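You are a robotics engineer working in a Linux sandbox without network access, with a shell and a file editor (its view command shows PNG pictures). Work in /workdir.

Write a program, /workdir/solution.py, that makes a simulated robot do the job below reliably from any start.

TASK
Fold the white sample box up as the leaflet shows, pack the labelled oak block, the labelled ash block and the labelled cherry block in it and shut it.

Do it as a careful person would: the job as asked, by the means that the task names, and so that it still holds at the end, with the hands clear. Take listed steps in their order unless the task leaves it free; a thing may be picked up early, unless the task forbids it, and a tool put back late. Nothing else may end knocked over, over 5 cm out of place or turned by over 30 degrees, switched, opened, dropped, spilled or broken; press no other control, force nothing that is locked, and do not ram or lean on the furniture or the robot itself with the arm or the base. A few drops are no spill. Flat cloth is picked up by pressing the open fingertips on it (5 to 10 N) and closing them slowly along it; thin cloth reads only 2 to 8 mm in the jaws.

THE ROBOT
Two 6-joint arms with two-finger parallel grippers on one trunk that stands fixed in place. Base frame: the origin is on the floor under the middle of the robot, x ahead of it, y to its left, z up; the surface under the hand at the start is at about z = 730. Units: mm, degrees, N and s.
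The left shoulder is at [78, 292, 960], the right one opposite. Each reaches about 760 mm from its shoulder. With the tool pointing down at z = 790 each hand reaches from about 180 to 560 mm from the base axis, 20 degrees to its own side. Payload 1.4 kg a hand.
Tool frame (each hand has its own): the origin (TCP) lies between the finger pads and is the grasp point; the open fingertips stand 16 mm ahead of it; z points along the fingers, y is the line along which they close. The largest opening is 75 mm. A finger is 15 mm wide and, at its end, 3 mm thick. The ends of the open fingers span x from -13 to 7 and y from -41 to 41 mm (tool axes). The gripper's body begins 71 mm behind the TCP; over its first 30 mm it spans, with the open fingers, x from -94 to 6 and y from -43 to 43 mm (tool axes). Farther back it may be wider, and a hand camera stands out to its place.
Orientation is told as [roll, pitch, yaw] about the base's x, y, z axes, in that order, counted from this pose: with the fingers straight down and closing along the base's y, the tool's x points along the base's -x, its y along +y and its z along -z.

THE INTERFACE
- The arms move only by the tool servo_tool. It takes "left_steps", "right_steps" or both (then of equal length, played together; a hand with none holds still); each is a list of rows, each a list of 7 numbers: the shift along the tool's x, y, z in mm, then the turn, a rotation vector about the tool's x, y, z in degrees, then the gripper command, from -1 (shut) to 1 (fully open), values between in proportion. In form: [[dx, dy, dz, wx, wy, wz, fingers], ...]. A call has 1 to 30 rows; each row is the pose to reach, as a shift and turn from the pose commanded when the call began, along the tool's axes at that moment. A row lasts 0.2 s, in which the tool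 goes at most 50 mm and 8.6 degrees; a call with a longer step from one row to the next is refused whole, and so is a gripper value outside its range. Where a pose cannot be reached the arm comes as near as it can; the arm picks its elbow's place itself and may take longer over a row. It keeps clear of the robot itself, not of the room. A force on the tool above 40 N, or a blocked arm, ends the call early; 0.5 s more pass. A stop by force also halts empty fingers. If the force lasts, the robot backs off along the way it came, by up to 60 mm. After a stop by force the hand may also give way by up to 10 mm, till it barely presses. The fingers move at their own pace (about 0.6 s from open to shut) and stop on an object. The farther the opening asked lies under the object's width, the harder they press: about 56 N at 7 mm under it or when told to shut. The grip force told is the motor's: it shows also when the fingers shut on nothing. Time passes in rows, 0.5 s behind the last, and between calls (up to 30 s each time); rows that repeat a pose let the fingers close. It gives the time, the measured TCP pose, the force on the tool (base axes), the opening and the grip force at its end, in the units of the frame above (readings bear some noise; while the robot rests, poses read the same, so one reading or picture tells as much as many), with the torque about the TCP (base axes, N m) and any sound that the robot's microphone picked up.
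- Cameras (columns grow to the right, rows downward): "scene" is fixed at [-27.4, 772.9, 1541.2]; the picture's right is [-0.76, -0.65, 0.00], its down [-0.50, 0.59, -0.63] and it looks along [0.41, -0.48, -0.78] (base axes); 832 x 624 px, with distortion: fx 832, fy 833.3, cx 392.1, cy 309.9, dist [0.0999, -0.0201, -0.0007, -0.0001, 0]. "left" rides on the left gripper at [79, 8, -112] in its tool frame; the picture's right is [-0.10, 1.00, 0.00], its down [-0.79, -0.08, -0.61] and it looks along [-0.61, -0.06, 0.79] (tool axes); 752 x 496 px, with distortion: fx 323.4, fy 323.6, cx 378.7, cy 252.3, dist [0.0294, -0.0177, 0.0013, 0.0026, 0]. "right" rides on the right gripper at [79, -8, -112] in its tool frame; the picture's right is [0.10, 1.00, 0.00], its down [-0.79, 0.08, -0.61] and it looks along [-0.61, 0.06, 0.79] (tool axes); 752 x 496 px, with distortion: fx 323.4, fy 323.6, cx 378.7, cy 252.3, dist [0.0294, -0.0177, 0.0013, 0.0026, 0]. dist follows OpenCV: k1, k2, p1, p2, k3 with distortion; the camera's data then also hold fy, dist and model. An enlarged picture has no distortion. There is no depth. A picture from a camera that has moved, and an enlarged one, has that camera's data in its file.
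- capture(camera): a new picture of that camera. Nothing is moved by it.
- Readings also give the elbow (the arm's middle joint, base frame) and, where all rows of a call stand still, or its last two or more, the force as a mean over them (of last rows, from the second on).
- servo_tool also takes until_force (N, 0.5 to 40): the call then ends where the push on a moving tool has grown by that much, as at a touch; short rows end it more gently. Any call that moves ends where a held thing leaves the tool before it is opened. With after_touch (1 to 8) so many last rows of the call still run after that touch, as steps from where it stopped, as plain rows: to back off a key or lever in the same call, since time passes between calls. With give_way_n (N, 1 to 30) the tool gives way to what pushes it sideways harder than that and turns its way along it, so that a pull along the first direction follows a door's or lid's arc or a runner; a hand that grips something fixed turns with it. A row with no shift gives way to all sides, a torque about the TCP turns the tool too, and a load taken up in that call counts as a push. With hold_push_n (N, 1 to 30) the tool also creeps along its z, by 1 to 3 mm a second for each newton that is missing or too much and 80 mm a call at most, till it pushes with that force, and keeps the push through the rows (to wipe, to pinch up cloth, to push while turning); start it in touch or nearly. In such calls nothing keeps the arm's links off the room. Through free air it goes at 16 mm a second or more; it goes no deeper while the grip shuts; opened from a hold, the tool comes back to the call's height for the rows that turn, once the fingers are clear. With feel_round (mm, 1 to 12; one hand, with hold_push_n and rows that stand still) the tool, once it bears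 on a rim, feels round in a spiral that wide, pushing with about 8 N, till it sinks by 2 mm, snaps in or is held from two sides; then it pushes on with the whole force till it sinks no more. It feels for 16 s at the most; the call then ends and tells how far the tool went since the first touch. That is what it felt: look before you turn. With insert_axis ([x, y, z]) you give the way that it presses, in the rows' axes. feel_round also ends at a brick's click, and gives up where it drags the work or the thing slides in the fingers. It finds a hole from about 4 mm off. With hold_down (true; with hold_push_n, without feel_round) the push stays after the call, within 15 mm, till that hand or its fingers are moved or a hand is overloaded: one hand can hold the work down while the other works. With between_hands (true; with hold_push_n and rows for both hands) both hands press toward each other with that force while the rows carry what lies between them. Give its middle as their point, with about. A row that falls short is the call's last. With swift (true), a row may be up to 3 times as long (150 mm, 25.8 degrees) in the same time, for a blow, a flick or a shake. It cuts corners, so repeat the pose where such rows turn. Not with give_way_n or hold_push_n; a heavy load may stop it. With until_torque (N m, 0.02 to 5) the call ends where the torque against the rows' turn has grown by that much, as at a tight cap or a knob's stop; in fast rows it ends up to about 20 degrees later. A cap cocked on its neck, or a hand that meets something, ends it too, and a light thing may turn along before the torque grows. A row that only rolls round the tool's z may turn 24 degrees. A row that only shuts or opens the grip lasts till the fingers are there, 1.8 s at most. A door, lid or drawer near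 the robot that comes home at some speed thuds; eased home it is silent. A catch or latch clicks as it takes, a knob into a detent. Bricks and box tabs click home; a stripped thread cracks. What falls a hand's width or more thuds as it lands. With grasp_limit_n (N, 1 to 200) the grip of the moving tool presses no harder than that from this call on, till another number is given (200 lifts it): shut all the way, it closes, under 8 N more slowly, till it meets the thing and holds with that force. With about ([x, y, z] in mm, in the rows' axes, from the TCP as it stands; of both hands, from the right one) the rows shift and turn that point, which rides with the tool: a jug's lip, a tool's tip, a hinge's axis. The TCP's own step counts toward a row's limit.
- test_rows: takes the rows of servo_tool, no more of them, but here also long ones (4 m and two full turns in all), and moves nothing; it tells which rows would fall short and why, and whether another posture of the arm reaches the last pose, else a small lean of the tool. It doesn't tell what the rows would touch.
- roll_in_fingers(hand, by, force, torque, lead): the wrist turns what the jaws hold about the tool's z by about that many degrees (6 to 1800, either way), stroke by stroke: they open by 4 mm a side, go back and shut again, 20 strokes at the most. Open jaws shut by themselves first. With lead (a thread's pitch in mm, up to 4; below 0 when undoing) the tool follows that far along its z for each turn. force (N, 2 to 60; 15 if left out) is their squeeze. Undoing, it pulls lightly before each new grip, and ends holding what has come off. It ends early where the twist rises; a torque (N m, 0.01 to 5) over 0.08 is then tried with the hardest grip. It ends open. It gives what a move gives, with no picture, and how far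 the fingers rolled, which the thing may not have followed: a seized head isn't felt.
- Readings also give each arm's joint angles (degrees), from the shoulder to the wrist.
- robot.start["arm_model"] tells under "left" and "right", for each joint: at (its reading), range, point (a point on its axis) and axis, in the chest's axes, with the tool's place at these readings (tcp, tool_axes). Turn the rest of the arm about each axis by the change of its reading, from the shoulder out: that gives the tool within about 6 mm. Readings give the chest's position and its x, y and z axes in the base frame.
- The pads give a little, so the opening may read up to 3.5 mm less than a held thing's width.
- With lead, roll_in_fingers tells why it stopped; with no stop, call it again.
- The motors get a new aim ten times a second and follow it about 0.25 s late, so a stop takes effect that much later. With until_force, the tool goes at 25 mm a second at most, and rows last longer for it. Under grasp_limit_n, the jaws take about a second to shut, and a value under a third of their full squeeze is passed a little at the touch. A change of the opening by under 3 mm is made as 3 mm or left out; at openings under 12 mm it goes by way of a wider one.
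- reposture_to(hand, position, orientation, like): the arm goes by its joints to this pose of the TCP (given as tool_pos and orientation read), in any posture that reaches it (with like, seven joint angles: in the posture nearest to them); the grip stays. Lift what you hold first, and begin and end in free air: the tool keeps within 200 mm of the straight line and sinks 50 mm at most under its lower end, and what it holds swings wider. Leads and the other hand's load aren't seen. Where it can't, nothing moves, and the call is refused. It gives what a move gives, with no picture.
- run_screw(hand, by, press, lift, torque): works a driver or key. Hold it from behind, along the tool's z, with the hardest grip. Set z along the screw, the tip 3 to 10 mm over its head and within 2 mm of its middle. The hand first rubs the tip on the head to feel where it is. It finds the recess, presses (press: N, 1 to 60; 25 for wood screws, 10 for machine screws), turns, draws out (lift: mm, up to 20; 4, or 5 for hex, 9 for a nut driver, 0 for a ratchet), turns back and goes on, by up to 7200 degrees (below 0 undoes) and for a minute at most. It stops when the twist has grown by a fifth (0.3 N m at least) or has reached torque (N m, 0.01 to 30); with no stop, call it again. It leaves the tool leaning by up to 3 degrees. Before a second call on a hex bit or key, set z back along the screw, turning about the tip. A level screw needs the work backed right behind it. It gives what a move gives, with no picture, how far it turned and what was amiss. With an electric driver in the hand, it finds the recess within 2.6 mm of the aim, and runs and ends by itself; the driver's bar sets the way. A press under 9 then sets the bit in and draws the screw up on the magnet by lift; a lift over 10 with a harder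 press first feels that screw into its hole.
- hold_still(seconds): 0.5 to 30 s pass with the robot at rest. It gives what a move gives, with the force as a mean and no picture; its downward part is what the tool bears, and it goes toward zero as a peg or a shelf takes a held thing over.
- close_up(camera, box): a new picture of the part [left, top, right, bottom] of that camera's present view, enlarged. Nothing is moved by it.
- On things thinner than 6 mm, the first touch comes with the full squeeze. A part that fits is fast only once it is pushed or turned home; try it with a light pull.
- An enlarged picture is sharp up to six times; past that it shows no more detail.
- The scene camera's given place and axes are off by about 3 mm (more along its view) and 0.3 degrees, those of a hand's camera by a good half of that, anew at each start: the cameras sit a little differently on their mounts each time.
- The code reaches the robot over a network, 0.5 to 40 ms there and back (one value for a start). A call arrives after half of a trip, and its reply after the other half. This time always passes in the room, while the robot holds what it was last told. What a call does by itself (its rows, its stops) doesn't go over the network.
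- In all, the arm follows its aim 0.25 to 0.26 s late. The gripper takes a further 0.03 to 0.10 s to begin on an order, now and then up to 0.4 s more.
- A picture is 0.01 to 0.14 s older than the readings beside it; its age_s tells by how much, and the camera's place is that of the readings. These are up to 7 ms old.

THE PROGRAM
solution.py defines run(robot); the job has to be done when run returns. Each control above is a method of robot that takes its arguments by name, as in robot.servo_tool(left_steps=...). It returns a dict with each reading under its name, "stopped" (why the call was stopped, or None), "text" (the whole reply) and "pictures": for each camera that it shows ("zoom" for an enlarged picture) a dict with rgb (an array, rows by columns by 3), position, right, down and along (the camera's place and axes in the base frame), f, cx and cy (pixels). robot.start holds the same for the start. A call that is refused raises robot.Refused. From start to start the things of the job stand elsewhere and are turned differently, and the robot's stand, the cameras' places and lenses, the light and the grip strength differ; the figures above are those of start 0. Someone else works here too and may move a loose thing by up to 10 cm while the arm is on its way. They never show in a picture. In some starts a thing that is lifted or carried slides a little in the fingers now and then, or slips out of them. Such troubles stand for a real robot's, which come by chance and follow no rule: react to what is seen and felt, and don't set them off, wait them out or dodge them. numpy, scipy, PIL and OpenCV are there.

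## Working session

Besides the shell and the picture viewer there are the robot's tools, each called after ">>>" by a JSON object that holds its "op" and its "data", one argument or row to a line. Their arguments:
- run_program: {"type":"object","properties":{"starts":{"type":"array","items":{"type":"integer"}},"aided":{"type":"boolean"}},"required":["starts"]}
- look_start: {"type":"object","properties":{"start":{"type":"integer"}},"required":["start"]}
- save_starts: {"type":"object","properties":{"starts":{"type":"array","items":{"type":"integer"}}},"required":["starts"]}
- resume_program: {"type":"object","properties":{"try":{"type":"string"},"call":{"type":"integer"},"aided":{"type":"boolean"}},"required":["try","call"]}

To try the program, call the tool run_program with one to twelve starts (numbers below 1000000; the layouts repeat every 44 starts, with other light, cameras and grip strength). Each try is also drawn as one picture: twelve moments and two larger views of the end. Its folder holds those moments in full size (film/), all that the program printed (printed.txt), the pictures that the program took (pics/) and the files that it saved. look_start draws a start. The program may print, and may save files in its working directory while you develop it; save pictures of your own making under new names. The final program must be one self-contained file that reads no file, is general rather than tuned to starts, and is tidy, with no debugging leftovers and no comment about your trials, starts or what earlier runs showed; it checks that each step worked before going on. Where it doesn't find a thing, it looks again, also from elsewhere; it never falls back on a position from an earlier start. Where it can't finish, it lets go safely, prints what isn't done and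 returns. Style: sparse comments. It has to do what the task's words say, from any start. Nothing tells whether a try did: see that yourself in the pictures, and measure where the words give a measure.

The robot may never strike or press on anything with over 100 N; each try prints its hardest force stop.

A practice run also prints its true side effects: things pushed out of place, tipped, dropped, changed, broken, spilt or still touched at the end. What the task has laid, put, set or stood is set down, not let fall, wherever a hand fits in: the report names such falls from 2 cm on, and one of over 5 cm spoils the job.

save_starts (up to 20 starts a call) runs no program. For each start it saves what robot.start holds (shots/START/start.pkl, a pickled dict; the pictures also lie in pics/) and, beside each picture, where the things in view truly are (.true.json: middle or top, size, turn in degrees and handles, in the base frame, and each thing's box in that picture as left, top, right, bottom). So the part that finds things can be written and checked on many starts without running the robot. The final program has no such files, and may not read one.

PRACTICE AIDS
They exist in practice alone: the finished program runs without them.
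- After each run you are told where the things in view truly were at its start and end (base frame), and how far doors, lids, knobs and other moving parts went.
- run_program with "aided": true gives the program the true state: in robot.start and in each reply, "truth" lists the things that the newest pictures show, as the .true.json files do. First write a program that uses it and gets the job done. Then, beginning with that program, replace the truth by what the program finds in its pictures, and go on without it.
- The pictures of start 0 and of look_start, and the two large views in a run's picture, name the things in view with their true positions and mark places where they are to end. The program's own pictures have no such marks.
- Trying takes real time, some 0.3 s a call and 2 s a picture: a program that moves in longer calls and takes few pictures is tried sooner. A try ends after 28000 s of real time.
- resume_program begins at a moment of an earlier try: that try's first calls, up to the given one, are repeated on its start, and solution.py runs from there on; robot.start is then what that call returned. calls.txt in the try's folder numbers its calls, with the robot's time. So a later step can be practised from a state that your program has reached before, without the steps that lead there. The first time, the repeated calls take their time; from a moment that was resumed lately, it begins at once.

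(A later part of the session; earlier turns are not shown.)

```bash
cd /workdir; cat src/fold.py
```

```text
# ---------------------------------------------------------------- folding

# name: the crease's middle, the way out, the flap's width, and how far along the crease a hand may work
FLAPS = {'side+': ((96.5, 0), (1, 0), 47.0, 60), 'side-': ((-96.5, 0), (-1, 0), 47.0, 60),
         'wing+': ((92.2, 230), (1, 0), 39.5, 30), 'wing-': ((-92.2, 230), (-1, 0), 39.5, 30),
         'tuck': ((0, 297.2), (0, 1), 39.1, 50),
         'front': ((0, -86.5), (0, -1), 99.5, 15), 'inner': ((0, -141.4), (0, -1), 44.6, 15)}


class Flap(Work):
    """Jaws across a crease whose flap lies on the table, the outer pad on the flap."""

    def __init__(self, cell, arm, name, shift, flip, lean, tilt):
        super().__init__(cell, arm, shift, flip, lean, tilt)
        crease, out, self.length, _ = FLAPS[name]
        self.name, self.out, self.lean, self.tilt = name, vec(*out, 0), lean, tilt
        self.axis = np.cross(UP, self.out)
        self.crease = vec(*crease, 0) + shift * self.axis
        self.R = leaning(np.degrees(np.arctan2(out[1], out[0])) + 90 * flip, lean)
        self.outer = np.sign(self.out @ self.R[:, 1])
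        self.cost = abs(lean) / 3 + abs(shift) / 25

    @classmethod
    def ways(cls, cell, name, leans=(0,), tilts=(0,)):
        span = FLAPS[name][3]
        return [cls(cell, arm, name, shift, flip, lean, tilt) for arm in cell.arms.values()
                for shift in np.linspace(-span, span, 5 if span > 30 else 3) for flip in (1, -1) for lean in leans for tilt in tilts]

    def aim(self, reach, height, tilt, width, push=0.0, lift=0.0, finger=1):
        """The outer (or inner) fingertip `reach` beyond the crease, the tool leaning outward by `tilt`."""
        at = sole(self.lean) + vec(0, finger * self.outer * width / 2, 0)
        pose = placed(self.crease + self.out * reach + UP * height, rv(self.axis * tilt) @ self.R, at)
        return Aim(pose, UP * lift - self.out * push, at, width)

    def tip(self, finger=1):
        p = self.where(sole(self.lean) + vec(0, finger * self.outer * self.arm.read('opening') / 2, 0)) - self.crease
        return p @ self.out, p[2]

    def off_line(self, spots):
        return np.abs((spots - self.crease) @ self.axis)


class Pinch(Flap):
    """Squeezes the flap's edge against the inner finger's foothold and tips it up, so that it stays ajar."""
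    PRESS, SQUEEZE, WIDTH, WIDEST, ANGLE, SHARE = 19.0, 13.0, 66.0, 75.0, 25.0, 0.85

    def straddle(self, inset, tilt, width, press=0.0, share=1.0, opening=None):
        """The inner finger stands `inset` behind the crease and bears that share of the press."""
        aim = self.aim(-inset, CARD, -tilt, width, finger=-1)
        at = aim.at * (1, 2 * share - 1, 1)
        return pressing(aim._replace(at=at, opening=width if opening is None else opening), press)

    def flat(self, inset, width, press, opening=None):
        return self.straddle(inset, self.level - np.degrees(CARD / width), width, press, self.SHARE, opening)

    def land(self, inset):
        """Sets one fingertip on the card and the other on the table, and feels how level the jaws are."""
        wide = self.WIDTH + 8
        self.touch(self.straddle(inset, -np.degrees(CARD / wide), wide, share=0.5), 12)
        self.level = np.degrees((self.tip()[1] - self.tip(-1)[1] + CARD) / wide)
        self.go(self.flat(inset, wide, self.PRESS))
        told(self, 'level %.1f' % self.level)  #D

    def outline(self):
        inset, wide = self.WIDTH - self.length, self.WIDTH + 8
        return [lifted(self.straddle(inset, 0, wide), 45), self.straddle(inset, -3, wide, self.PRESS),
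                self.straddle(inset, 20, self.WIDTH - 5, self.PRESS)]

    def run(self):
        L, press, inset, wide = self.length, self.PRESS, self.WIDTH - self.length, self.WIDTH + 8
        self.land(inset)
        self.go(self.flat(inset, self.WIDTH, press, 0), hold=6, grasp_limit_n=self.SQUEEZE)
        told(self, 'shut')  #D
        if self.arm.read('opening') > self.WIDEST:
            inset -= self.arm.read('opening') - self.WIDEST + 2
            self.go(self.flat(inset, self.WIDEST - 2, 7, self.WIDEST - 3), hold=4)
            self.go(self.flat(inset, self.WIDEST - 2, press, self.WIDEST - 3))
            told(self, 'slid')  #D
        held, tilt, inset = self.arm.read('opening'), self.level, -self.tip(-1)[0]
        if held > L - 4:
            aims, back = [], max(held - L, 0)
            for rise in np.linspace(0, self.ANGLE * L / (L + back), 10):
                width = back * cos(rise) + np.sqrt(min(L, held) ** 2 - (back * sin(rise)) ** 2)
                tilt = self.level + rise - np.degrees(CARD / held)
                aims.append(self.straddle(inset, tilt, width, press, min(1, self.SHARE + rise / 20), 0))
            self.go(*aims, hold=8)
            told(self, 'top', True)  #D
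        self.go(self.straddle(inset + 1, tilt, wide, 6), lifted(self.straddle(inset + 1, tilt, wide), 6),
                lifted(self.straddle(inset - 4, 0, wide), 30))


class FrontPinch(Pinch):
    """The inner finger has to stand on the narrow wall top, or two creases share the bend and both spring back."""
    WIDTH, WIDEST, ANGLE = 54.0, 49.0, 28.0


class Curl(Pinch):
    """Pinches so lightly that the inner finger keeps its foothold, and tips the flap up further at each stroke."""
    PRESS = 21.0

    def run(self):
        L, ajar, wide = self.length, max(0, self.cell.angles[self.name]), self.WIDTH + 8
        inset, first = min(self.WIDTH - L * cos(ajar), 42), ajar < 3.5
        self.land(inset)
        self.go(self.flat(inset, self.WIDTH, self.PRESS, 0), hold=9, grasp_limit_n=8 if first else 4.5)
        told(self, 'shut')  #D
        held, foot, aims = self.arm.read('opening'), -self.tip(-1)[0], []

        def edge(angle):
            return vec(held + L * (cos(angle) - cos(ajar)) + 1.5 * (sin(angle) - sin(ajar)), L * sin(angle) - 1.5)
        bite = edge(ajar)[1] + CARD
        for angle in np.arange(ajar + 4, 100, 4):
            reach, height = edge(angle)
            tilt = np.degrees(np.arctan2(height, reach) - np.arcsin(min(1, bite / np.hypot(reach, height))))
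            width = reach * cos(tilt) + height * sin(tilt)
            aim = self.straddle(foot, self.level + tilt, width, self.PRESS, min(1, self.SHARE + (angle - ajar) / 20), foot * cos(20) + 5)
            aims.append(aim._replace(force=aim.force - 3 * self.out * min(1, (tilt + 3) / 15)))
            if tilt > (10 if first else 20):
                break
        if held > foot + 8:
            self.go(*aims, hold=14 if ajar < 27 else 24)
            told(self, 'top', True)  #D
            self.go(self.straddle(foot + 1, tilt, self.arm.read('opening') + 10, 8), self.straddle(foot + 1, tilt / 2, wide - 6, 5))
        self.go(self.straddle(foot + 1, 0, wide, 3), lifted(self.straddle(foot + 1, 0, wide), 6), lifted(self.straddle(foot - 8, 0, wide), 55))


class Hook(Flap):
    """Lays a flap that stands half upright almost flat on its panel, so that it springs back upright."""
    MOMENT, OVER = 200.0, 172.0  # N mm that a crease takes; degrees

    def behind(self, angle, moment=0.0):
        r = self.length - 16
        return self.aim(r * cos(angle) + 1.5 * sin(angle), 1.5 + r * sin(angle) - 1.5 * cos(angle), 5, 30,
                        moment / r * sin(angle), moment / r * cos(angle))

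    def strain(self, spots):
        return self.off_line(spots) / 25

    def edge(self, gap):
        angle = self.cell.angles[self.name]
        return self.aim(self.length * cos(angle) + 18 * sin(self.tilt) + gap, self.length * sin(angle) - 18, self.tilt, 60)

    def outline(self):
        return [lifted(self.edge(12), 45), self.edge(12), self.behind(90, 200), self.behind(160, 300)]

    def run(self):
        ajar, over = self.cell.angles[self.name], self.OVER
        self.stand(self.edge(12), 0)
        self.go(self.edge(0), *[self.behind(angle, self.MOMENT * np.clip((angle - ajar) / (ajar + 15), 0, 1))
                                for angle in np.linspace(max(70, ajar + 10), over - 15, 6)], self.behind(over, 1.4 * self.MOMENT))
        self.cell.wait(5)
        told(self, 'over', True)  #D
        self.go(*[self.behind(a, m) for a, m in zip(np.linspace(over, 80, 5)[1:], self.MOMENT * vec(0.5, 0.2, 0, 0))],
                self.aim(22, self.length - 16, 5, 30), self.aim(22, 75, 5, 30), step=15)


class Tilt(Wall):
    """Bends a side that stands half upright inward, as far as its ears allow."""
    OVER = 144.0

    def outline(self):
        return super().outline() + [self.aim(118), self.aim(self.OVER)]

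    def run(self):
        self.take(45)
        self.go(*[pressing(self.aim(angle), 2) for angle in np.linspace(90, self.OVER, 10)[1:]], hold=2)
        self.cell.wait(5)
        told(self, 'over', True)  #D
        self.go(*map(self.aim, np.linspace(self.OVER, 96, 7)[1:]))
        self.leave()


def chain(front, top, inner, back=0.0):
    """Reach and height of the front wall's top and of a point `back` from the inner wall's edge, and that wall's slope."""
    slopes = np.cumsum((front, top, inner))
    points = np.cumsum(vec(48.2, 6.7, 44.6 - back)[:, None] * np.c_[cos(slopes), sin(slopes)], 0) + (0, 1.5)
    return points[0], points[2] + 1.5 * vec(sin(slopes[2]), -cos(slopes[2])), slopes[2]


class Raise(Flap):
    """Hooks the front wall up by its far edge, grasps it as deep as the wall top and creases that."""

    def riding(self, front, top, inner, push=0.0, gap=0.0):
        _, edge, slope = chain(front, top, inner)
        tip = edge - np.interp(slope, (10, 70), (5, 9)) * vec(sin(self.tilt), cos(self.tilt))
        lift = np.clip(min(200, 12 * slope) - push * edge[1], 0, 200) / edge[0] * (push > 0)
        return self.aim(tip[0] + gap, max(tip[1], 0), self.tilt, 30, push, lift)

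    def grasped(self, front, top, opening=0.0, depth=52.0):
        _, tip, slope = chain(front, top, 0, depth)
        return self.aim(*tip, 90 - slope, max(opening, 3))._replace(opening=opening)

    def strain(self, spots):
        return self.off_line(spots) / 25

    def rest(self):
        return vec(*(max(0, self.cell.angles[name]) for name in family('front')))

    def outline(self):
        start = self.riding(*self.rest(), gap=9)
        return [lifted(start, 40), start, self.riding(22, 14, 26, 4), self.grasped(44, 18, 14), self.grasped(15, 78)]

    def run(self):
        rest = self.rest()
        start = self.riding(*rest, gap=9)
        press = 3.0 * (apply(start.pose, start.at)[2] < 2)
        (self.touch if press else self.stand)(start, 2 * press)
        self.go(pressing(self.riding(*rest), press, -2 * self.out), pressing(self.riding(*rest), press, -5.5 * self.out), step=4)
        told(self, 'edge')  #D
        way = (((0, 3, 8), 6), ((1, 6, 11), 6), ((5, 9, 16), 5.5), ((12, 12, 21), 4.5), ((22, 14, 25), 3.7), ((34, 14, 25), 3.2))
        self.go(*[self.riding(*np.maximum(rest, state), push) for state, push in way], step=8)
        told(self, 'up', True)  #D
        self.go(self.grasped(42, 26, 16, 25)._replace(force=-3 * self.out), self.grasped(44, 18, 14, 54)._replace(force=-3 * self.out),
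                step=8, ease=True)
        self.arm.grip(0.0, hold=3, grasp_limit_n=50)
        told(self, 'grasp', True)  #D
        if self.arm.read('opening') < 1.2:
            raise Trouble('the front wall is not in the jaws')
        self.go(*[self.grasped(*state) for state in np.linspace((38, 26), (15, 78), 6)], hold=8)
        told(self, 'bent', True)  #D
        self.go(self.grasped(18, 58), self.grasped(20, 42))
        loose = self.grasped(20, 42)._replace(opening=30.0)
        self.go(loose, loose, loose._replace(pose=backed(loose.pose, 70)))


class Roll(Flap):
    """The inner fingertip stands the front up and takes the inner wall over and down; then the jaws squeeze it home."""
    MOMENT = 220.0

    def behind(self, front, bend, off=0.0, load=1.0):
        top = min(0.7 * bend, 90)
        end, edge, slope = chain(front, top, bend - top)
        slope = max(slope, 95)
        bite = np.interp(slope, (100, 140, 180), (22, 14, 11))
        tip = edge - bite * vec(cos(slope), sin(slope)) + (2 * max(sin(slope), 0), 0) + off * vec(sin(slope), -cos(slope))
        if front < 90:
            push, lift = load * self.MOMENT * tip[::-1] / (tip @ tip)
        else:
            push, lift = np.linalg.solve(vec(tip, tip - end)[:, ::-1], self.MOMENT * vec(1.2, np.interp(bend, (55, 80), (0.6, 1))))
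        width = max(14, end[0] - tip[0] + np.interp(slope, (110, 150), (0, 16)))
        return self.aim(*tip, np.interp(slope, (130, 200), (self.tilt, 0)), width, push, lift, finger=-1)

    def strain(self, spots):
        return self.off_line(spots) / 12

    def rest(self):
        return self.cell.angles['front'], bend_of(self.cell.angles, 'inner')

    def squeeze(self, width, press=0.0, opening=None, tilt=0.0):
        return pressing(self.aim(1.5, 14, tilt, width), press)._replace(opening=width if opening is None else opening)

    def seat(self):
        """Under a light grip the pads slide down and drag the tabs into their slots."""
        self.go(self.squeeze(10, 0, 0), hold=6, grasp_limit_n=9)
        for press in (14, 19, 24):
            self.go(self.squeeze(10, press, 0), hold=5, step=2)
            told(self, 'down')  #D
            if self.cell.heard.count('click') > 1:
                break
        self.go(self.squeeze(10, 0, 0))

    def outline(self):
        start = self.behind(*self.rest(), 14, 0)
        return [lifted(start, 50), start, self.behind(70, 60), self.behind(90, 100), self.squeeze(40, 6)]

    def run(self):
        front, bend = self.rest()
        self.cell.heard = ''
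        self.go(self.behind(front, bend, 14, 0), step=15, ease=True)
        self.arm.settle()
        self.go(self.behind(front, bend, 0, 0), step=8)
        way = [*np.linspace((front + 8, bend + 14), (88, bend + 22), 6), *[(90, a) for a in range(66, 140, 12) if a > bend + 26]]
        self.follow(*[self.behind(*state) for state in way])
        told(self, 'rolled', True)  #D
        self.go(self.aim(-28, 22, 0, 34, 0, -8, finger=-1), self.squeeze(24, 6), self.squeeze(18, 2), step=4, grasp_limit_n=200)
        for tilt in (0, 0, -3, 3, -3, 0, -6, 4, -6, 0):
            self.go(self.squeeze(10, -2, 0, tilt), hold=6, grasp_limit_n=200)
            told(self, 'hard')  #D
            if self.arm.read('opening') < 11:
                self.seat()
            if self.cell.heard.count('click') > 1:
                break
        told(self, 'end', True)  #D
        self.go(self.squeeze(10, 0, 30), hold=2)
        retreat(self.cell, self.arm, 80)


class Ear(Work):
    """Grasps an ear from above and turns it round the end of its side wall."""
    OVER = 145.0

    def __init__(self, cell, arm, name, flip, lean):
        super().__init__(cell, arm, flip, lean)
        self.name, self.cost = name, abs(lean) / 3
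        self.signs = np.sign(PANELS[name][3][0] + (0,))
        self.R = leaning(90 * flip, lean)

    def aim(self, angle, opening):
        grasp = placed(self.signs * (96.5, 83.2 + 34, 0) + 25 * UP, self.R)
        turn = about(self.signs * (96.5, 83.2, 0), UP * angle * self.signs[0] * self.signs[1])
        return Aim(turn @ grasp, NONE, TIP, opening)

    def strain(self, spots):
        return 400 / np.linalg.norm(spots - self.signs * (96.5, 83.2, 0), axis=1)

    def outline(self):
        start = self.cell.angles[self.name]
        return [lifted(self.aim(start, 40), 45), self.aim(start, 40)] + [self.aim(a, 3) for a in (50, 100, self.OVER)]

    def run(self):
        start = self.cell.angles[self.name]
        self.go(lifted(self.aim(start, 40), 32), ease=True)
        self.arm.settle()
        self.go(self.aim(start, 40), step=12, ease=True)
        self.arm.grip(1.0, grasp_limit_n=35)
        told(self, 'grasp')  #D
        self.go(*[self.aim(a, 1.0) for a in np.linspace(start, self.OVER, 12)[1:]], hold=10, turn=8)
        told(self, 'over', True)  #D
        self.go(*[self.aim(a, 1.0) for a in np.linspace(self.OVER, 88, 5)[1:]], turn=8)
        self.go(self.aim(88, 24), self.aim(88, 24), lifted(self.aim(88, 24), 50), step=15)


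BASE_SPOTS = [(u, v) for u in (-25, 0, 25) for v in (-45, 0, 45)]
BACK_SPOTS = [(u, v) for u in (-25, 0, 25) for v in (25, 50, 65)]
EAR_SPOTS = BASE_SPOTS + [(-60, -165), (0, -165), (60, -165), (-40, 170), (40, 170)]
LATCHED = {'front': 90.0, 'top': 81.0, 'inner': 99.0, 'front ear+': 90.0, 'front ear-': 90.0, 'side+': 90.0, 'side-': 90.0}


def bend(cell, name, stroke, goal, least):
    """Works at a crease till it rests at the goal, or till some strokes have gained nothing."""
    cell.failures.clear()
    while cell.angles[name] < goal and cell.failures.total() < (5 if cell.angles[name] < least else 2):
        before = cell.angles[name]
        stroke(cell, name)
        if cell.angles[name] < before + 2:
            cell.failures[cell.chosen] += 1
    if cell.angles[name] < least:
        raise Trouble('a flap keeps springing back')


def curl(cell, name):
    perform(cell, Job(cell, Curl.ways(cell, name), family(name)), [name])


def side_stroke(cell, name):
    if cell.angles[name] < 48:
        curl(cell, name)
    else:
        perform(cell, Job(cell, Tilt.ways(cell, name, range(-45, 46, 15)), family(name)), family(name))


def ear_stroke(cell, name):
    works = [Ear(cell, arm, name, flip, lean) for arm in cell.arms.values() for flip in (1, -1) for lean in (0, -12, 12, 24)]
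    moving = [name, PANELS[name][0]]
    perform(cell, Job(cell, works, moving, [{name: a} for a in (0, 60, 100, 150)], standing_on(EAR_SPOTS, 12.0)), moving, 6.0)


def tuck_stroke(cell, name):
    if cell.angles[name] < 44:
        curl(cell, name)
    else:
        perform(cell, Job(cell, Hook.ways(cell, name, (0, -10, 10), (22, 8)), [name], [{name: a} for a in (60, 100, 150)],
                          standing_on(BASE_SPOTS, 18.0)), [name])


def fold_sides(cell):
    for name in sorted(('side+', 'side-'), key=lambda name: -Job(cell, Curl.ways(cell, name), family(name)).rate(cell.box).score):
        bend(cell, name, side_stroke, 76, 68)


def fold_ears(cell):
    for name in ('back ear+', 'front ear+', 'back ear-', 'front ear-'):
        bend(cell, name, ear_stroke, 66, 55)


def square_sides(cell):
    for name in ('side+', 'side-'):
        if cell.angles[name] < 78:
            perform(cell, Job(cell, Wall.ways(cell, name, (-30, -15, 0, 15, 30)), family(name)), [name], 0.0)


def raise_front(cell):
    moving = family('front')
    cell.failures.clear()
    while cell.failures.total() < 6:
        raising = Job(cell, Raise.ways(cell, 'front', (0, -10, 10), (14,)), moving, [{'front': 35, 'top': 16, 'inner': 30}],
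                      standing_on(BACK_SPOTS, 14.0))
        if bend_of(cell.angles, 'inner') < 3.2 + cell.failures.total():
            perform(cell, Both(Job(cell, FrontPinch.ways(cell, 'inner'), moving), raising), ['inner'], 8.0)
            if bend_of(cell.angles, 'inner') < 3.2:
                cell.failures[cell.chosen] += 1
                continue
        if perform(cell, raising, ['front', 'inner']) and cell.angles['front'] > 8 and bend_of(cell.angles, 'inner') > 13:
            return
        cell.failures[cell.chosen] += 1
    raise Trouble('the front wall keeps springing back')


def roll_front(cell):
    cell.failures.clear()
    while cell.failures.total() < 4:
        square_sides(cell)
        perform(cell, Job(cell, Roll.ways(cell, 'front', (0, -10, 10), (0, 8)), family('front') + ['front ear+', 'front ear-'],
                          [{'front': 85, 'top': 30, 'inner': 60}], standing_on(BACK_SPOTS, 18.0)), ['front', 'inner'])
        if abs(cell.angles['front'] - 90) < 7 and ('click' in cell.heard or bend_of(cell.angles, 'inner') > 172):
            cell.angles.update(LATCHED)
            cell.locked.update(LATCHED)
            return
        cell.failures[cell.chosen] += 1
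    raise Trouble('the tabs stay out of their slots')


def fold_lid_flaps(cell):
    """The wings are left splayed: they hold the lid shut by bearing on the side walls."""
    for name in ('wing+', 'wing-'):
        bend(cell, name, curl, 48, 40)
    bend(cell, 'tuck', tuck_stroke, 93, 86)
```

```bash
cd /workdir; cat src/pack.py src/lid.py
```

```text
# ---------------------------------------------------------------- packing

PLACES = (53.0, -53.0, 0.0)


def block_grasp(flip, lean, along=0.0):
    """The tool's pose in the block's axes: jaws across it, leaning along it."""
    return placed((along, 0, -2), leaning(90 - 90 * flip, flip * lean), sole(flip * lean))


def place_of(u):
    return flat_pose(u, 2, 90, CARD + BLOCK[2] / 2)


class Put(Work):
    """Stands for setting the blocks down in the box."""

    def __init__(self, cell, arm, flip, lean):
        super().__init__(cell, arm, flip, lean)
        self.grasp = block_grasp(flip, lean)

    def outline(self):
        return [lifted(Aim(place_of(u) @ self.grasp, opening=46.0), height) for u in PLACES[:2] for height in (40, 75)]


def ferry(start, end, count=7):
    """Level poses from above one place of a block to above another."""
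    turn, heights = wrap(yaw_of(end) - yaw_of(start)), np.linspace(start[2, 3] + 55, end[2, 3] + 72, count)
    return [flat_pose(*(start[:2, 3] + (end[:2, 3] - start[:2, 3]) * share), yaw_of(start) + turn * share, max(height, TABLE + 84))
            for share, height in zip(np.linspace(0, 1, count), heights)]


def plan_ferry(cell, arm, block, goal):
    """The best way to take the block to the goal: its room, the block's poses on the way, and the grasp."""
    options, card = [], cell.card()
    for start in (block.pose, block.pose @ flat_pose(0, 0, 180, 0)):
        way = np.array([start, *ferry(start, goal), goal])
        for flip, lean, along in product((1, -1), range(-48, 49, 12), (0, -25, 25)):
            grasp = block_grasp(flip, lean, along)
            poses = way @ grasp
            margin = room(cell, arm, poses, 60.0, ignored='board').min()
            if margin > 0:
                margin = min(margin, 2 * apart(balls(arm, poses, 46.0), card).min() + 20)
            options.append((capped(margin) - abs(lean) / 5 - abs(along) / 4, way, grasp))
    return max(options, key=lambda option: option[0])


def sight_block(cell, arm, block):
    """Where the block lies as seen from the hand that hovers over it."""
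    cell.wait()
    seen = blocks_in(cell, cell.look(arm.hand), block.pose[:3, 3], 90)
    label = apply(block.pose, (LABEL_PLACE, 0, 0))
    for other in seen:
        if np.linalg.norm(apply(other.pose, (LABEL_PLACE, 0, 0)) - label) < 22:
            turn = wrap(yaw_of(other.pose) - yaw_of(block.pose), 180)
            if abs(turn) < 8:
                return T(p=apply(other.pose, (LABEL_PLACE, 0, 0)) - label) @ about(label, UP * turn)
    raise Trouble('a block has moved')


def set_down(arm, aim):
    arm.move(lifted(aim, 8), step=15, ease=True)
    arm.settle()
    arm.move(pressing(aim, 4), step=3, hold=1)
    arm.laden, loose = False, aim._replace(opening=arm.read('opening') + 8)
    arm.move(loose, hold=2)
    arm.move(lifted(loose, 75), step=12)


def holding(arm):
    return abs(arm.read('opening') - BLOCK[1]) < 5


def pack_block(cell, arm, block, way, grasp):
    pick = Aim(way[0] @ grasp, opening=66.0)
    bring(cell, arm, lifted(pick, 70), *[Aim(pose @ grasp, opening=66.0) for pose in way])
    pick = moved(sight_block(cell, arm, block), pick)
    arm.move(lifted(pick, 22), ease=True)
    arm.settle()
    arm.move(pick, pressing(lifted(pick, -7), 5), step=6, hold=1)
    error = apply(arm.pose(), TIP)[2] - apply(arm.goal(), TIP)[2]
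    pick = lifted(pick, np.clip(error, -4, 6))
    arm.move(pick, step=3)
    arm.grip(0.0, hold=2, grasp_limit_n=40)
    note('   held', arm.read('opening'), arm.read('grasp_force'), 'touch %.1f' % error)  #D
    if not holding(arm):
        raise Trouble('the block is not in the jaws')
    pick, arm.laden = pick._replace(opening=0.0), True
    *over, put = [Aim(pose @ grasp, opening=0.0) for pose in way[1:]]
    try:
        arm.move(lifted(pick, 20), *over, ease=True)
        arm.settle()
        peek(cell, arm.hand)  #D
        if not holding(arm):
            raise Trouble('the block has slipped out')
        set_down(arm, put)
    except Trouble:
        if arm.laden and holding(arm):
            arm.move(Aim(raised(arm.pose(), 85)), over[0])
            set_down(arm, pick)
        raise


def drag_block(cell, arm, block, others):
    """Draws a block that lies too far to be grasped nearer, under two fingertips."""
    board, here = cell.obstacles['board'][0], block.pose[:3, 3]
    shoulder, ways = arm.kin.points[0] * (1, 1, 0) + here * UP, []
    for way in (70 * board[:3, 1], -70 * board[:3, 1], 45 * unit(shoulder - here)):
        free = all(np.abs(apply(inv(other.pose), here + way))[1] > 50 for other in others)
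        ways.append((np.linalg.norm(here + way - shoulder) + 100 * (not free), way))
    way, options = min(ways, key=lambda option: option[0])[1], []
    for heading, lean, opening in product(range(-180, 180, 10), range(0, 66, 8), (50.0, 16.0)):
        aim = Aim(placed(here + UP * BLOCK[2] / 2, leaning(heading, lean), sole(lean)), NONE, sole(lean), opening)
        if abs(aim.pose[:3, 1] @ block.pose[:3, 1]) * opening < 24:
            poses = np.array([T(p=shift) @ aim.pose for shift in (35 * UP, NONE, way, way + 35 * UP)])
            options.append((capped(room(cell, arm, poses, opening, ignored='board').min()) - lean / 6 + opening / 10, aim))
    aim = max(options, key=lambda option: option[0])[1]
    bring(cell, arm, lifted(aim, 35))
    aim = moved(sight_block(cell, arm, block), aim)
    arm.move(lifted(aim, 8), step=15, ease=True)
    arm.settle()
    end = moved(T(p=way), aim)
    arm.move(pressing(aim, 2), pressing(aim, 5), step=3)
    arm.move(pressing(end, 5, 2.5 * unit(way)), step=10, hold=1)
    arm.move(pressing(end, 2), lifted(end, 35), step=10)


def take_stock(cell):
    """The blocks in the box and those elsewhere; looks farther afield till all are found."""
    box, board = cell.box[:3, 3], cell.obstacles['board'][0][:3, 3]
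    left, right = cell.arms.values()
    blocks, earlier = [], []
    for arm, spot, radius in [(right, box, 90), (right, board, 130), (left, box, 90), (right, (box + board) / 2, 130),
                              (right, board, 200), (right, box, 90), (left, apply(cell.box, (0, 150, 0)), 200)]:
        other = cell.other(arm)
        if apart(balls(other, other.goal()[None], 75.0), spot + np.outer((50, 150, 250), UP)) < 110:
            park(cell, other)
        blocks = distinct(blocks + scout(cell, arm, spot + 20 * UP, earlier[2:], radius))
        earlier.append(arm.q)
        if len(blocks) >= len(BLOCKS):
            break
    inside = [np.abs(apply(inv(cell.box), block.pose[:3, 3])[:2]).max() < 75 for block in blocks]
    return [b for b, x in zip(blocks, inside) if x], [b for b, x in zip(blocks, inside) if not x]


def free_place(cell, packed):
    """Where across the box the next block goes: in the middle of the widest gap, or at its outer end."""
    spans = sorted((u.min(), u.max()) for block in packed
                   for u in [apply(inv(cell.box) @ block.pose, [(x, y, 0) for x in (-55, 55) for y in (-21, 21)])[:, 0]])
    ends = [-85.0, *np.ravel(spans), 85.0]
    low, high = max(zip(ends[::2], ends[1::2]), key=lambda pair: pair[1] - pair[0])
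    return PLACES[0] if high == 85 and low < 24 else PLACES[1] if low == -85 and high > -24 else (low + high) / 2, high - low


def pack(cell):
    arm = cell.arms['right']
    packing = Job(cell, [Put(cell, arm, flip, lean) for flip in (1, -1) for lean in (12, 24)])
    cell.failures.clear()
    arrange(cell, Both(packing, Shutting(cell)), 4.0)
    for _ in range(12):
        checkpoint(cell)  #D
        packed, loose = take_stock(cell)
        if len(packed) >= len(BLOCKS):
            return
        if not loose:
            continue
        u, width = free_place(cell, packed)
        if width < BLOCK[1] + 8:
            block = max(packed, key=lambda block: abs(wrap(yaw_of(inv(cell.box) @ block.pose) - 90, 180))
                        + np.abs(apply(inv(cell.box), block.pose[:3, 3])[0] - PLACES).min())
            loose, (u, width) = [block], free_place(cell, [other for other in packed if other is not block])
        loose.sort(key=lambda block: list(BLOCKS).index(block.name))
        plans = [(block, *plan_ferry(cell, arm, block, cell.box @ place_of(u))) for block in loose]
        block, score, way, grasp = max(plans, key=lambda plan: min(plan[1], 2))
        note('pack', len(packed), len(loose), block.name, round(score), 'u %.0f' % u, grasp[:3, 2], grasp[:3, 3])  #D
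        if score > -6:
            attempt(cell, lambda: pack_block(cell, arm, block, way, grasp))
        else:
            attempt(cell, lambda: drag_block(cell, arm, block, [other for other in loose if other is not block]))
    raise Trouble('%d of the blocks are in the box' % len(packed))

# ---------------------------------------------------------------- the lid

def lid_angles(slope):
    back = min(90.0, max(0.6 * slope, slope - 13))
    return {'back': back, 'lid': slope - back}


def lid_frame(slope):
    """From axes on the lid's outer face (u, away from its hinge, inward) to box axes."""
    return panel_frames(lid_angles(slope))['lid'] @ T(p=(0, 134.7, 0))


def lid_slope(cell):
    return cell.angles['back'] + cell.angles['lid']


def front_holds(cell, slope, during=slice(None)):
    grasps = [Aim(placed((u, -83.2, 42), leaning(heading, lean), NONE), NONE, NONE, 28.0)
              for u in (-55, 0, 55) for heading in (0, 180) for lean in (-45, -30, -15, 0, 15, 30, 45)]
    return Holds(grasps, 5.0, during, card_points({**cell.angles, **lid_angles(slope)}, family('back')))


class LidWork(Work):
    """While the lid goes up, the other hand grasps the front wall, or the box would tip."""

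    def perform(self, hold):
        self.come(look=False)
        self.holder, self.hold = Work(self.cell, self.cell.other(self.arm)), hold
        self.holder.arm.opening = hold.opening
        travel(self.cell, self.holder.arm, self.cell.box @ lifted(hold, 45).pose)
        glance(self.cell, self.holder.arm)
        self.holder.go(lifted(hold, 25), lifted(hold, 0), step=15, ease=True)
        self.holder.arm.grip(0.0, grasp_limit_n=40)
        self.holder.go(pressing(hold, 5)._replace(opening=0.0))
        self.run()

    def free_front(self):
        self.holder.go(lifted(self.hold, 0)._replace(opening=0.0))
        self.holder.go(lifted(self.hold, 0), hold=1)
        self.holder.go(lifted(self.hold, 32), moved(T(p=vec(0, -90, 0)), lifted(self.hold, 40)))


class Lift(LidWork):
    """Takes the lid up by a wing, which turns between the pads, till it stays ajar."""

    def __init__(self, cell, arm, side, splay):
        super().__init__(cell, arm, side, splay)
        self.side, self.splay, self.cost = side, splay, (20 - splay) / 5

    def grasped(self, slope, opening=0.0):
        lid = lid_frame(slope)
        wing = lid @ T(rv((0, self.side * self.splay, 0)), (self.side * 92.2, 95, 1.5))
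        R = wing[:3, :3] @ rv((-0.75 * slope - 6, 0, 0)) @ leaning(-90, 0)
        return Aim(placed(apply(wing, (0, 0, 30)), R, NONE), NONE, NONE, opening)

    def outline(self):
        start = self.grasped(max(0, lid_slope(self.cell)), 50)
        return [start._replace(pose=backed(start.pose, 45)), start, self.grasped(45), self.grasped(90)]

    def run(self):
        start = max(0, lid_slope(self.cell))
        self.go(self.grasped(start, 50), step=12, ease=True)
        self.arm.grip(0.0, hold=1, grasp_limit_n=14)
        told(self, 'wing')  #D
        self.go(*map(self.grasped, np.linspace(start, 90, 19)[1:]), hold=12)
        told(self, 'up', 'scene')  #D
        loose = self.grasped(45, 40)
        self.go(*map(self.grasped, (78, 66, 55, 45)), loose, loose, loose._replace(pose=backed(loose.pose, 60)))
        self.free_front()


class Poke(Work):
    """Lays the straight sides of both fingers on the other wing, one at its crease, and folds it in."""
    WIDTH = 22.0

    def __init__(self, cell, arm, side, lean):
        super().__init__(cell, arm, side, lean)
        self.side, self.lean = side, lean

    def beside(self, slope, off=0.0, squeeze=0.0):
        lid = lid_frame(slope)
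        R = rv(lid[:3, 1] * self.side * -16) @ rv((self.lean * (slope / 150) ** 2, 0, 0)) @ leaning(90 - 90 * self.side, 0)
        at = vec(7, np.sign(R[:, 1] @ lid[:3, 2]) * self.WIDTH / 2, 16)
        tip = apply(lid, (self.side * (85.5 + off), 98, 29))
        return Aim(placed(tip, R, at), vec(-self.side * squeeze, 0, 0), at, self.WIDTH)

    def outline(self):
        return [self.beside(124, 45), self.beside(150, 25), self.beside(124, 0, 8), self.beside(150, 0, 8)]


class Push(LidWork):
    """The inner fingertip pushes the lid over from behind; the outer pad is there to fold a wing in."""
    WIDTH, TILT = 74.0, 22.0

    def __init__(self, cell, arm, side, lean):
        super().__init__(cell, arm, side, lean)
        self.side, self.lean, self.poke = side, lean, None

    def behind(self, slope, off=34.0, squeeze=0.0, push=1.3, gap=0.0):
        lid = lid_frame(slope)
        along, inward = lid[:3, 1], lid[:3, 2]
        lean = np.interp(slope, (40, 110), (-24, self.lean))
        R = rv(along * self.side * np.interp(slope, (70, 120), (0, -self.TILT))) @ rv((lean, 0, 0)) @ leaning(90, 0)
        at = vec(7, -self.side * np.sign(R[0, 1]) * self.WIDTH / 2, 16)
        corner = apply(lid, (self.side * (14 + off), 163.5, 0))
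        depth = np.interp(slope, (70, 120), (22, 52))
        tip = corner + depth * (R[:, 2] if slope < 90 + lean else -along) + vec(0, gap, 0)
        return Aim(placed(tip, R, at), push * inward - vec(self.side * squeeze, 0, 0), at, self.WIDTH)

    def first_slope(self):
        return float(np.clip(lid_slope(self.cell) - 10, 18, 100))

    def outline(self):
        first = self.first_slope()
        start = self.behind(first, gap=22, push=0)
        return [lifted(start, 60), start, *(self.behind(max(first, slope)) for slope in (60, 95, 124)),
                self.behind(180, 26, push=5), self.behind(124, 0, 8, 0), self.behind(150, 0, 8, 0)]

    def together(self, *steps):
        """Both hands go through (slope, this hand's distance, the other's distance, squeeze) in step."""
        self.arm.send([{**self.row(self.behind(slope, own, squeeze)), **self.poke.row(self.poke.beside(slope, other, squeeze))}
                       for slope, own, other, squeeze in steps])

    def run(self):
        cell, poke, first = self.cell, self.poke, self.first_slope()
        self.go(self.behind(first, gap=22, push=0), step=12)
        self.go(*[self.behind(slope, push=min(1.3, slope / 40)) for slope in np.arange(124, first, -4.8)[::-1]], step=25)
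        told(self, '124', 'scene')  #D
        self.free_front()
        cell.angles.update(lid_angles(124))
        poke.arm.opening = poke.WIDTH
        travel(cell, poke.arm, cell.box @ poke.outline()[0].pose)
        poke.arm.settle()
        poke.go(poke.beside(124, 30), step=8)
        self.together(*[(124, max(0, 34 - 5 * i), max(0, 30 - 4.4 * i), np.clip(1.3 * (i - 2), 0, 8)) for i in range(1, 13)])
        told(self, 'squeezed', 'scene')  #D
        self.together(*[(slope, 0, 0, 8) for slope in range(126, 155, 2)])
        told(self, '154', 'scene')  #D
        self.together(*[(154, off, off, squeeze) for off, squeeze in ((0, 6), (2, 4), (5, 2), (10, 0), (16, 0), (22, 0), (26, 0))])
        told(self, 'loose', 'scene')  #D
        poke.go(moved(T(p=vec(0, -90, 30)), poke.beside(154, 45)))
        cell.angles.update(lid_angles(181), **{'wing+': 88.0, 'wing-': 88.0})
        self.go(*[self.behind(slope, 26, 0, 4) for slope in np.linspace(156, 180, 10)], step=15)
        self.go(self.behind(180, 26, 0, 12), hold=15)
        told(self, 'pressed', 'scene')  #D
        self.go(*[lifted(self.behind(180, 26), height) for height in (4, 20, 70)], step=5)


class Shutting:
    """One hand pushes the lid over and folds the near wing in, the other folds the far wing in."""

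    def __init__(self, cell):
        left, right = cell.arms.values()
        self.cell, self.pokes = cell, [Poke(cell, right, 1, lean) for lean in (30, 45, 58, 70)]
        self.pushes = Job(cell, [Push(cell, left, -1, lean) for lean in (-36, -24, -12, 0)], family('back'), [],
                          front_holds(cell, 124, slice(5)))
        self.outlines = [stacked(poke.outline()) for poke in self.pokes]

    def rate(self, box):
        options = []
        pokes = [(poke, *loaded(self.cell, poke.arm, moved(box, outline))) for poke, outline in zip(self.pokes, self.outlines)]
        for score, push, _, ahead in self.pushes.rate_works(box):
            for poke, margin, led, _ in pokes:
                clear = min(margin.min(), *(apart(ahead[[i]], led[i], RADII)[0] for i in (-2, -1)))
                options.append((min(score, capped(clear)), push, poke))
        score, push, poke = max(options, key=lambda option: option[0])
        push.poke = poke
        choice = Choice(score, push, ()) if score < -10 else self.pushes.rate(box, only=push)
        return choice._replace(score=min(score, choice.score))


def shut(cell):
    left, moving = cell.arms['left'], family('back')
    cell.failures.clear()
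    for _ in range(6):
        if lid_slope(cell) < 20:
            lifting = Job(cell, [Lift(cell, left, side, splay) for side in (1, -1) for splay in (0, 10, 20)], moving,
                          [lid_angles(slope) for slope in (45, 90)], front_holds(cell, 90))
            perform(cell, lifting, ['back', 'lid'], 2.0)
        else:
            perform(cell, Shutting(cell), ['back', 'lid', 'wing+', 'wing-'], 2.0)
            cell.wait(8)
            check(cell, 'back', 'lid')
            if lid_slope(cell) > 176 and min(cell.angles['wing+'], cell.angles['wing-']) > 78:
                return
        cell.failures[cell.chosen] += 1
    raise Trouble('the lid stays ajar')
```

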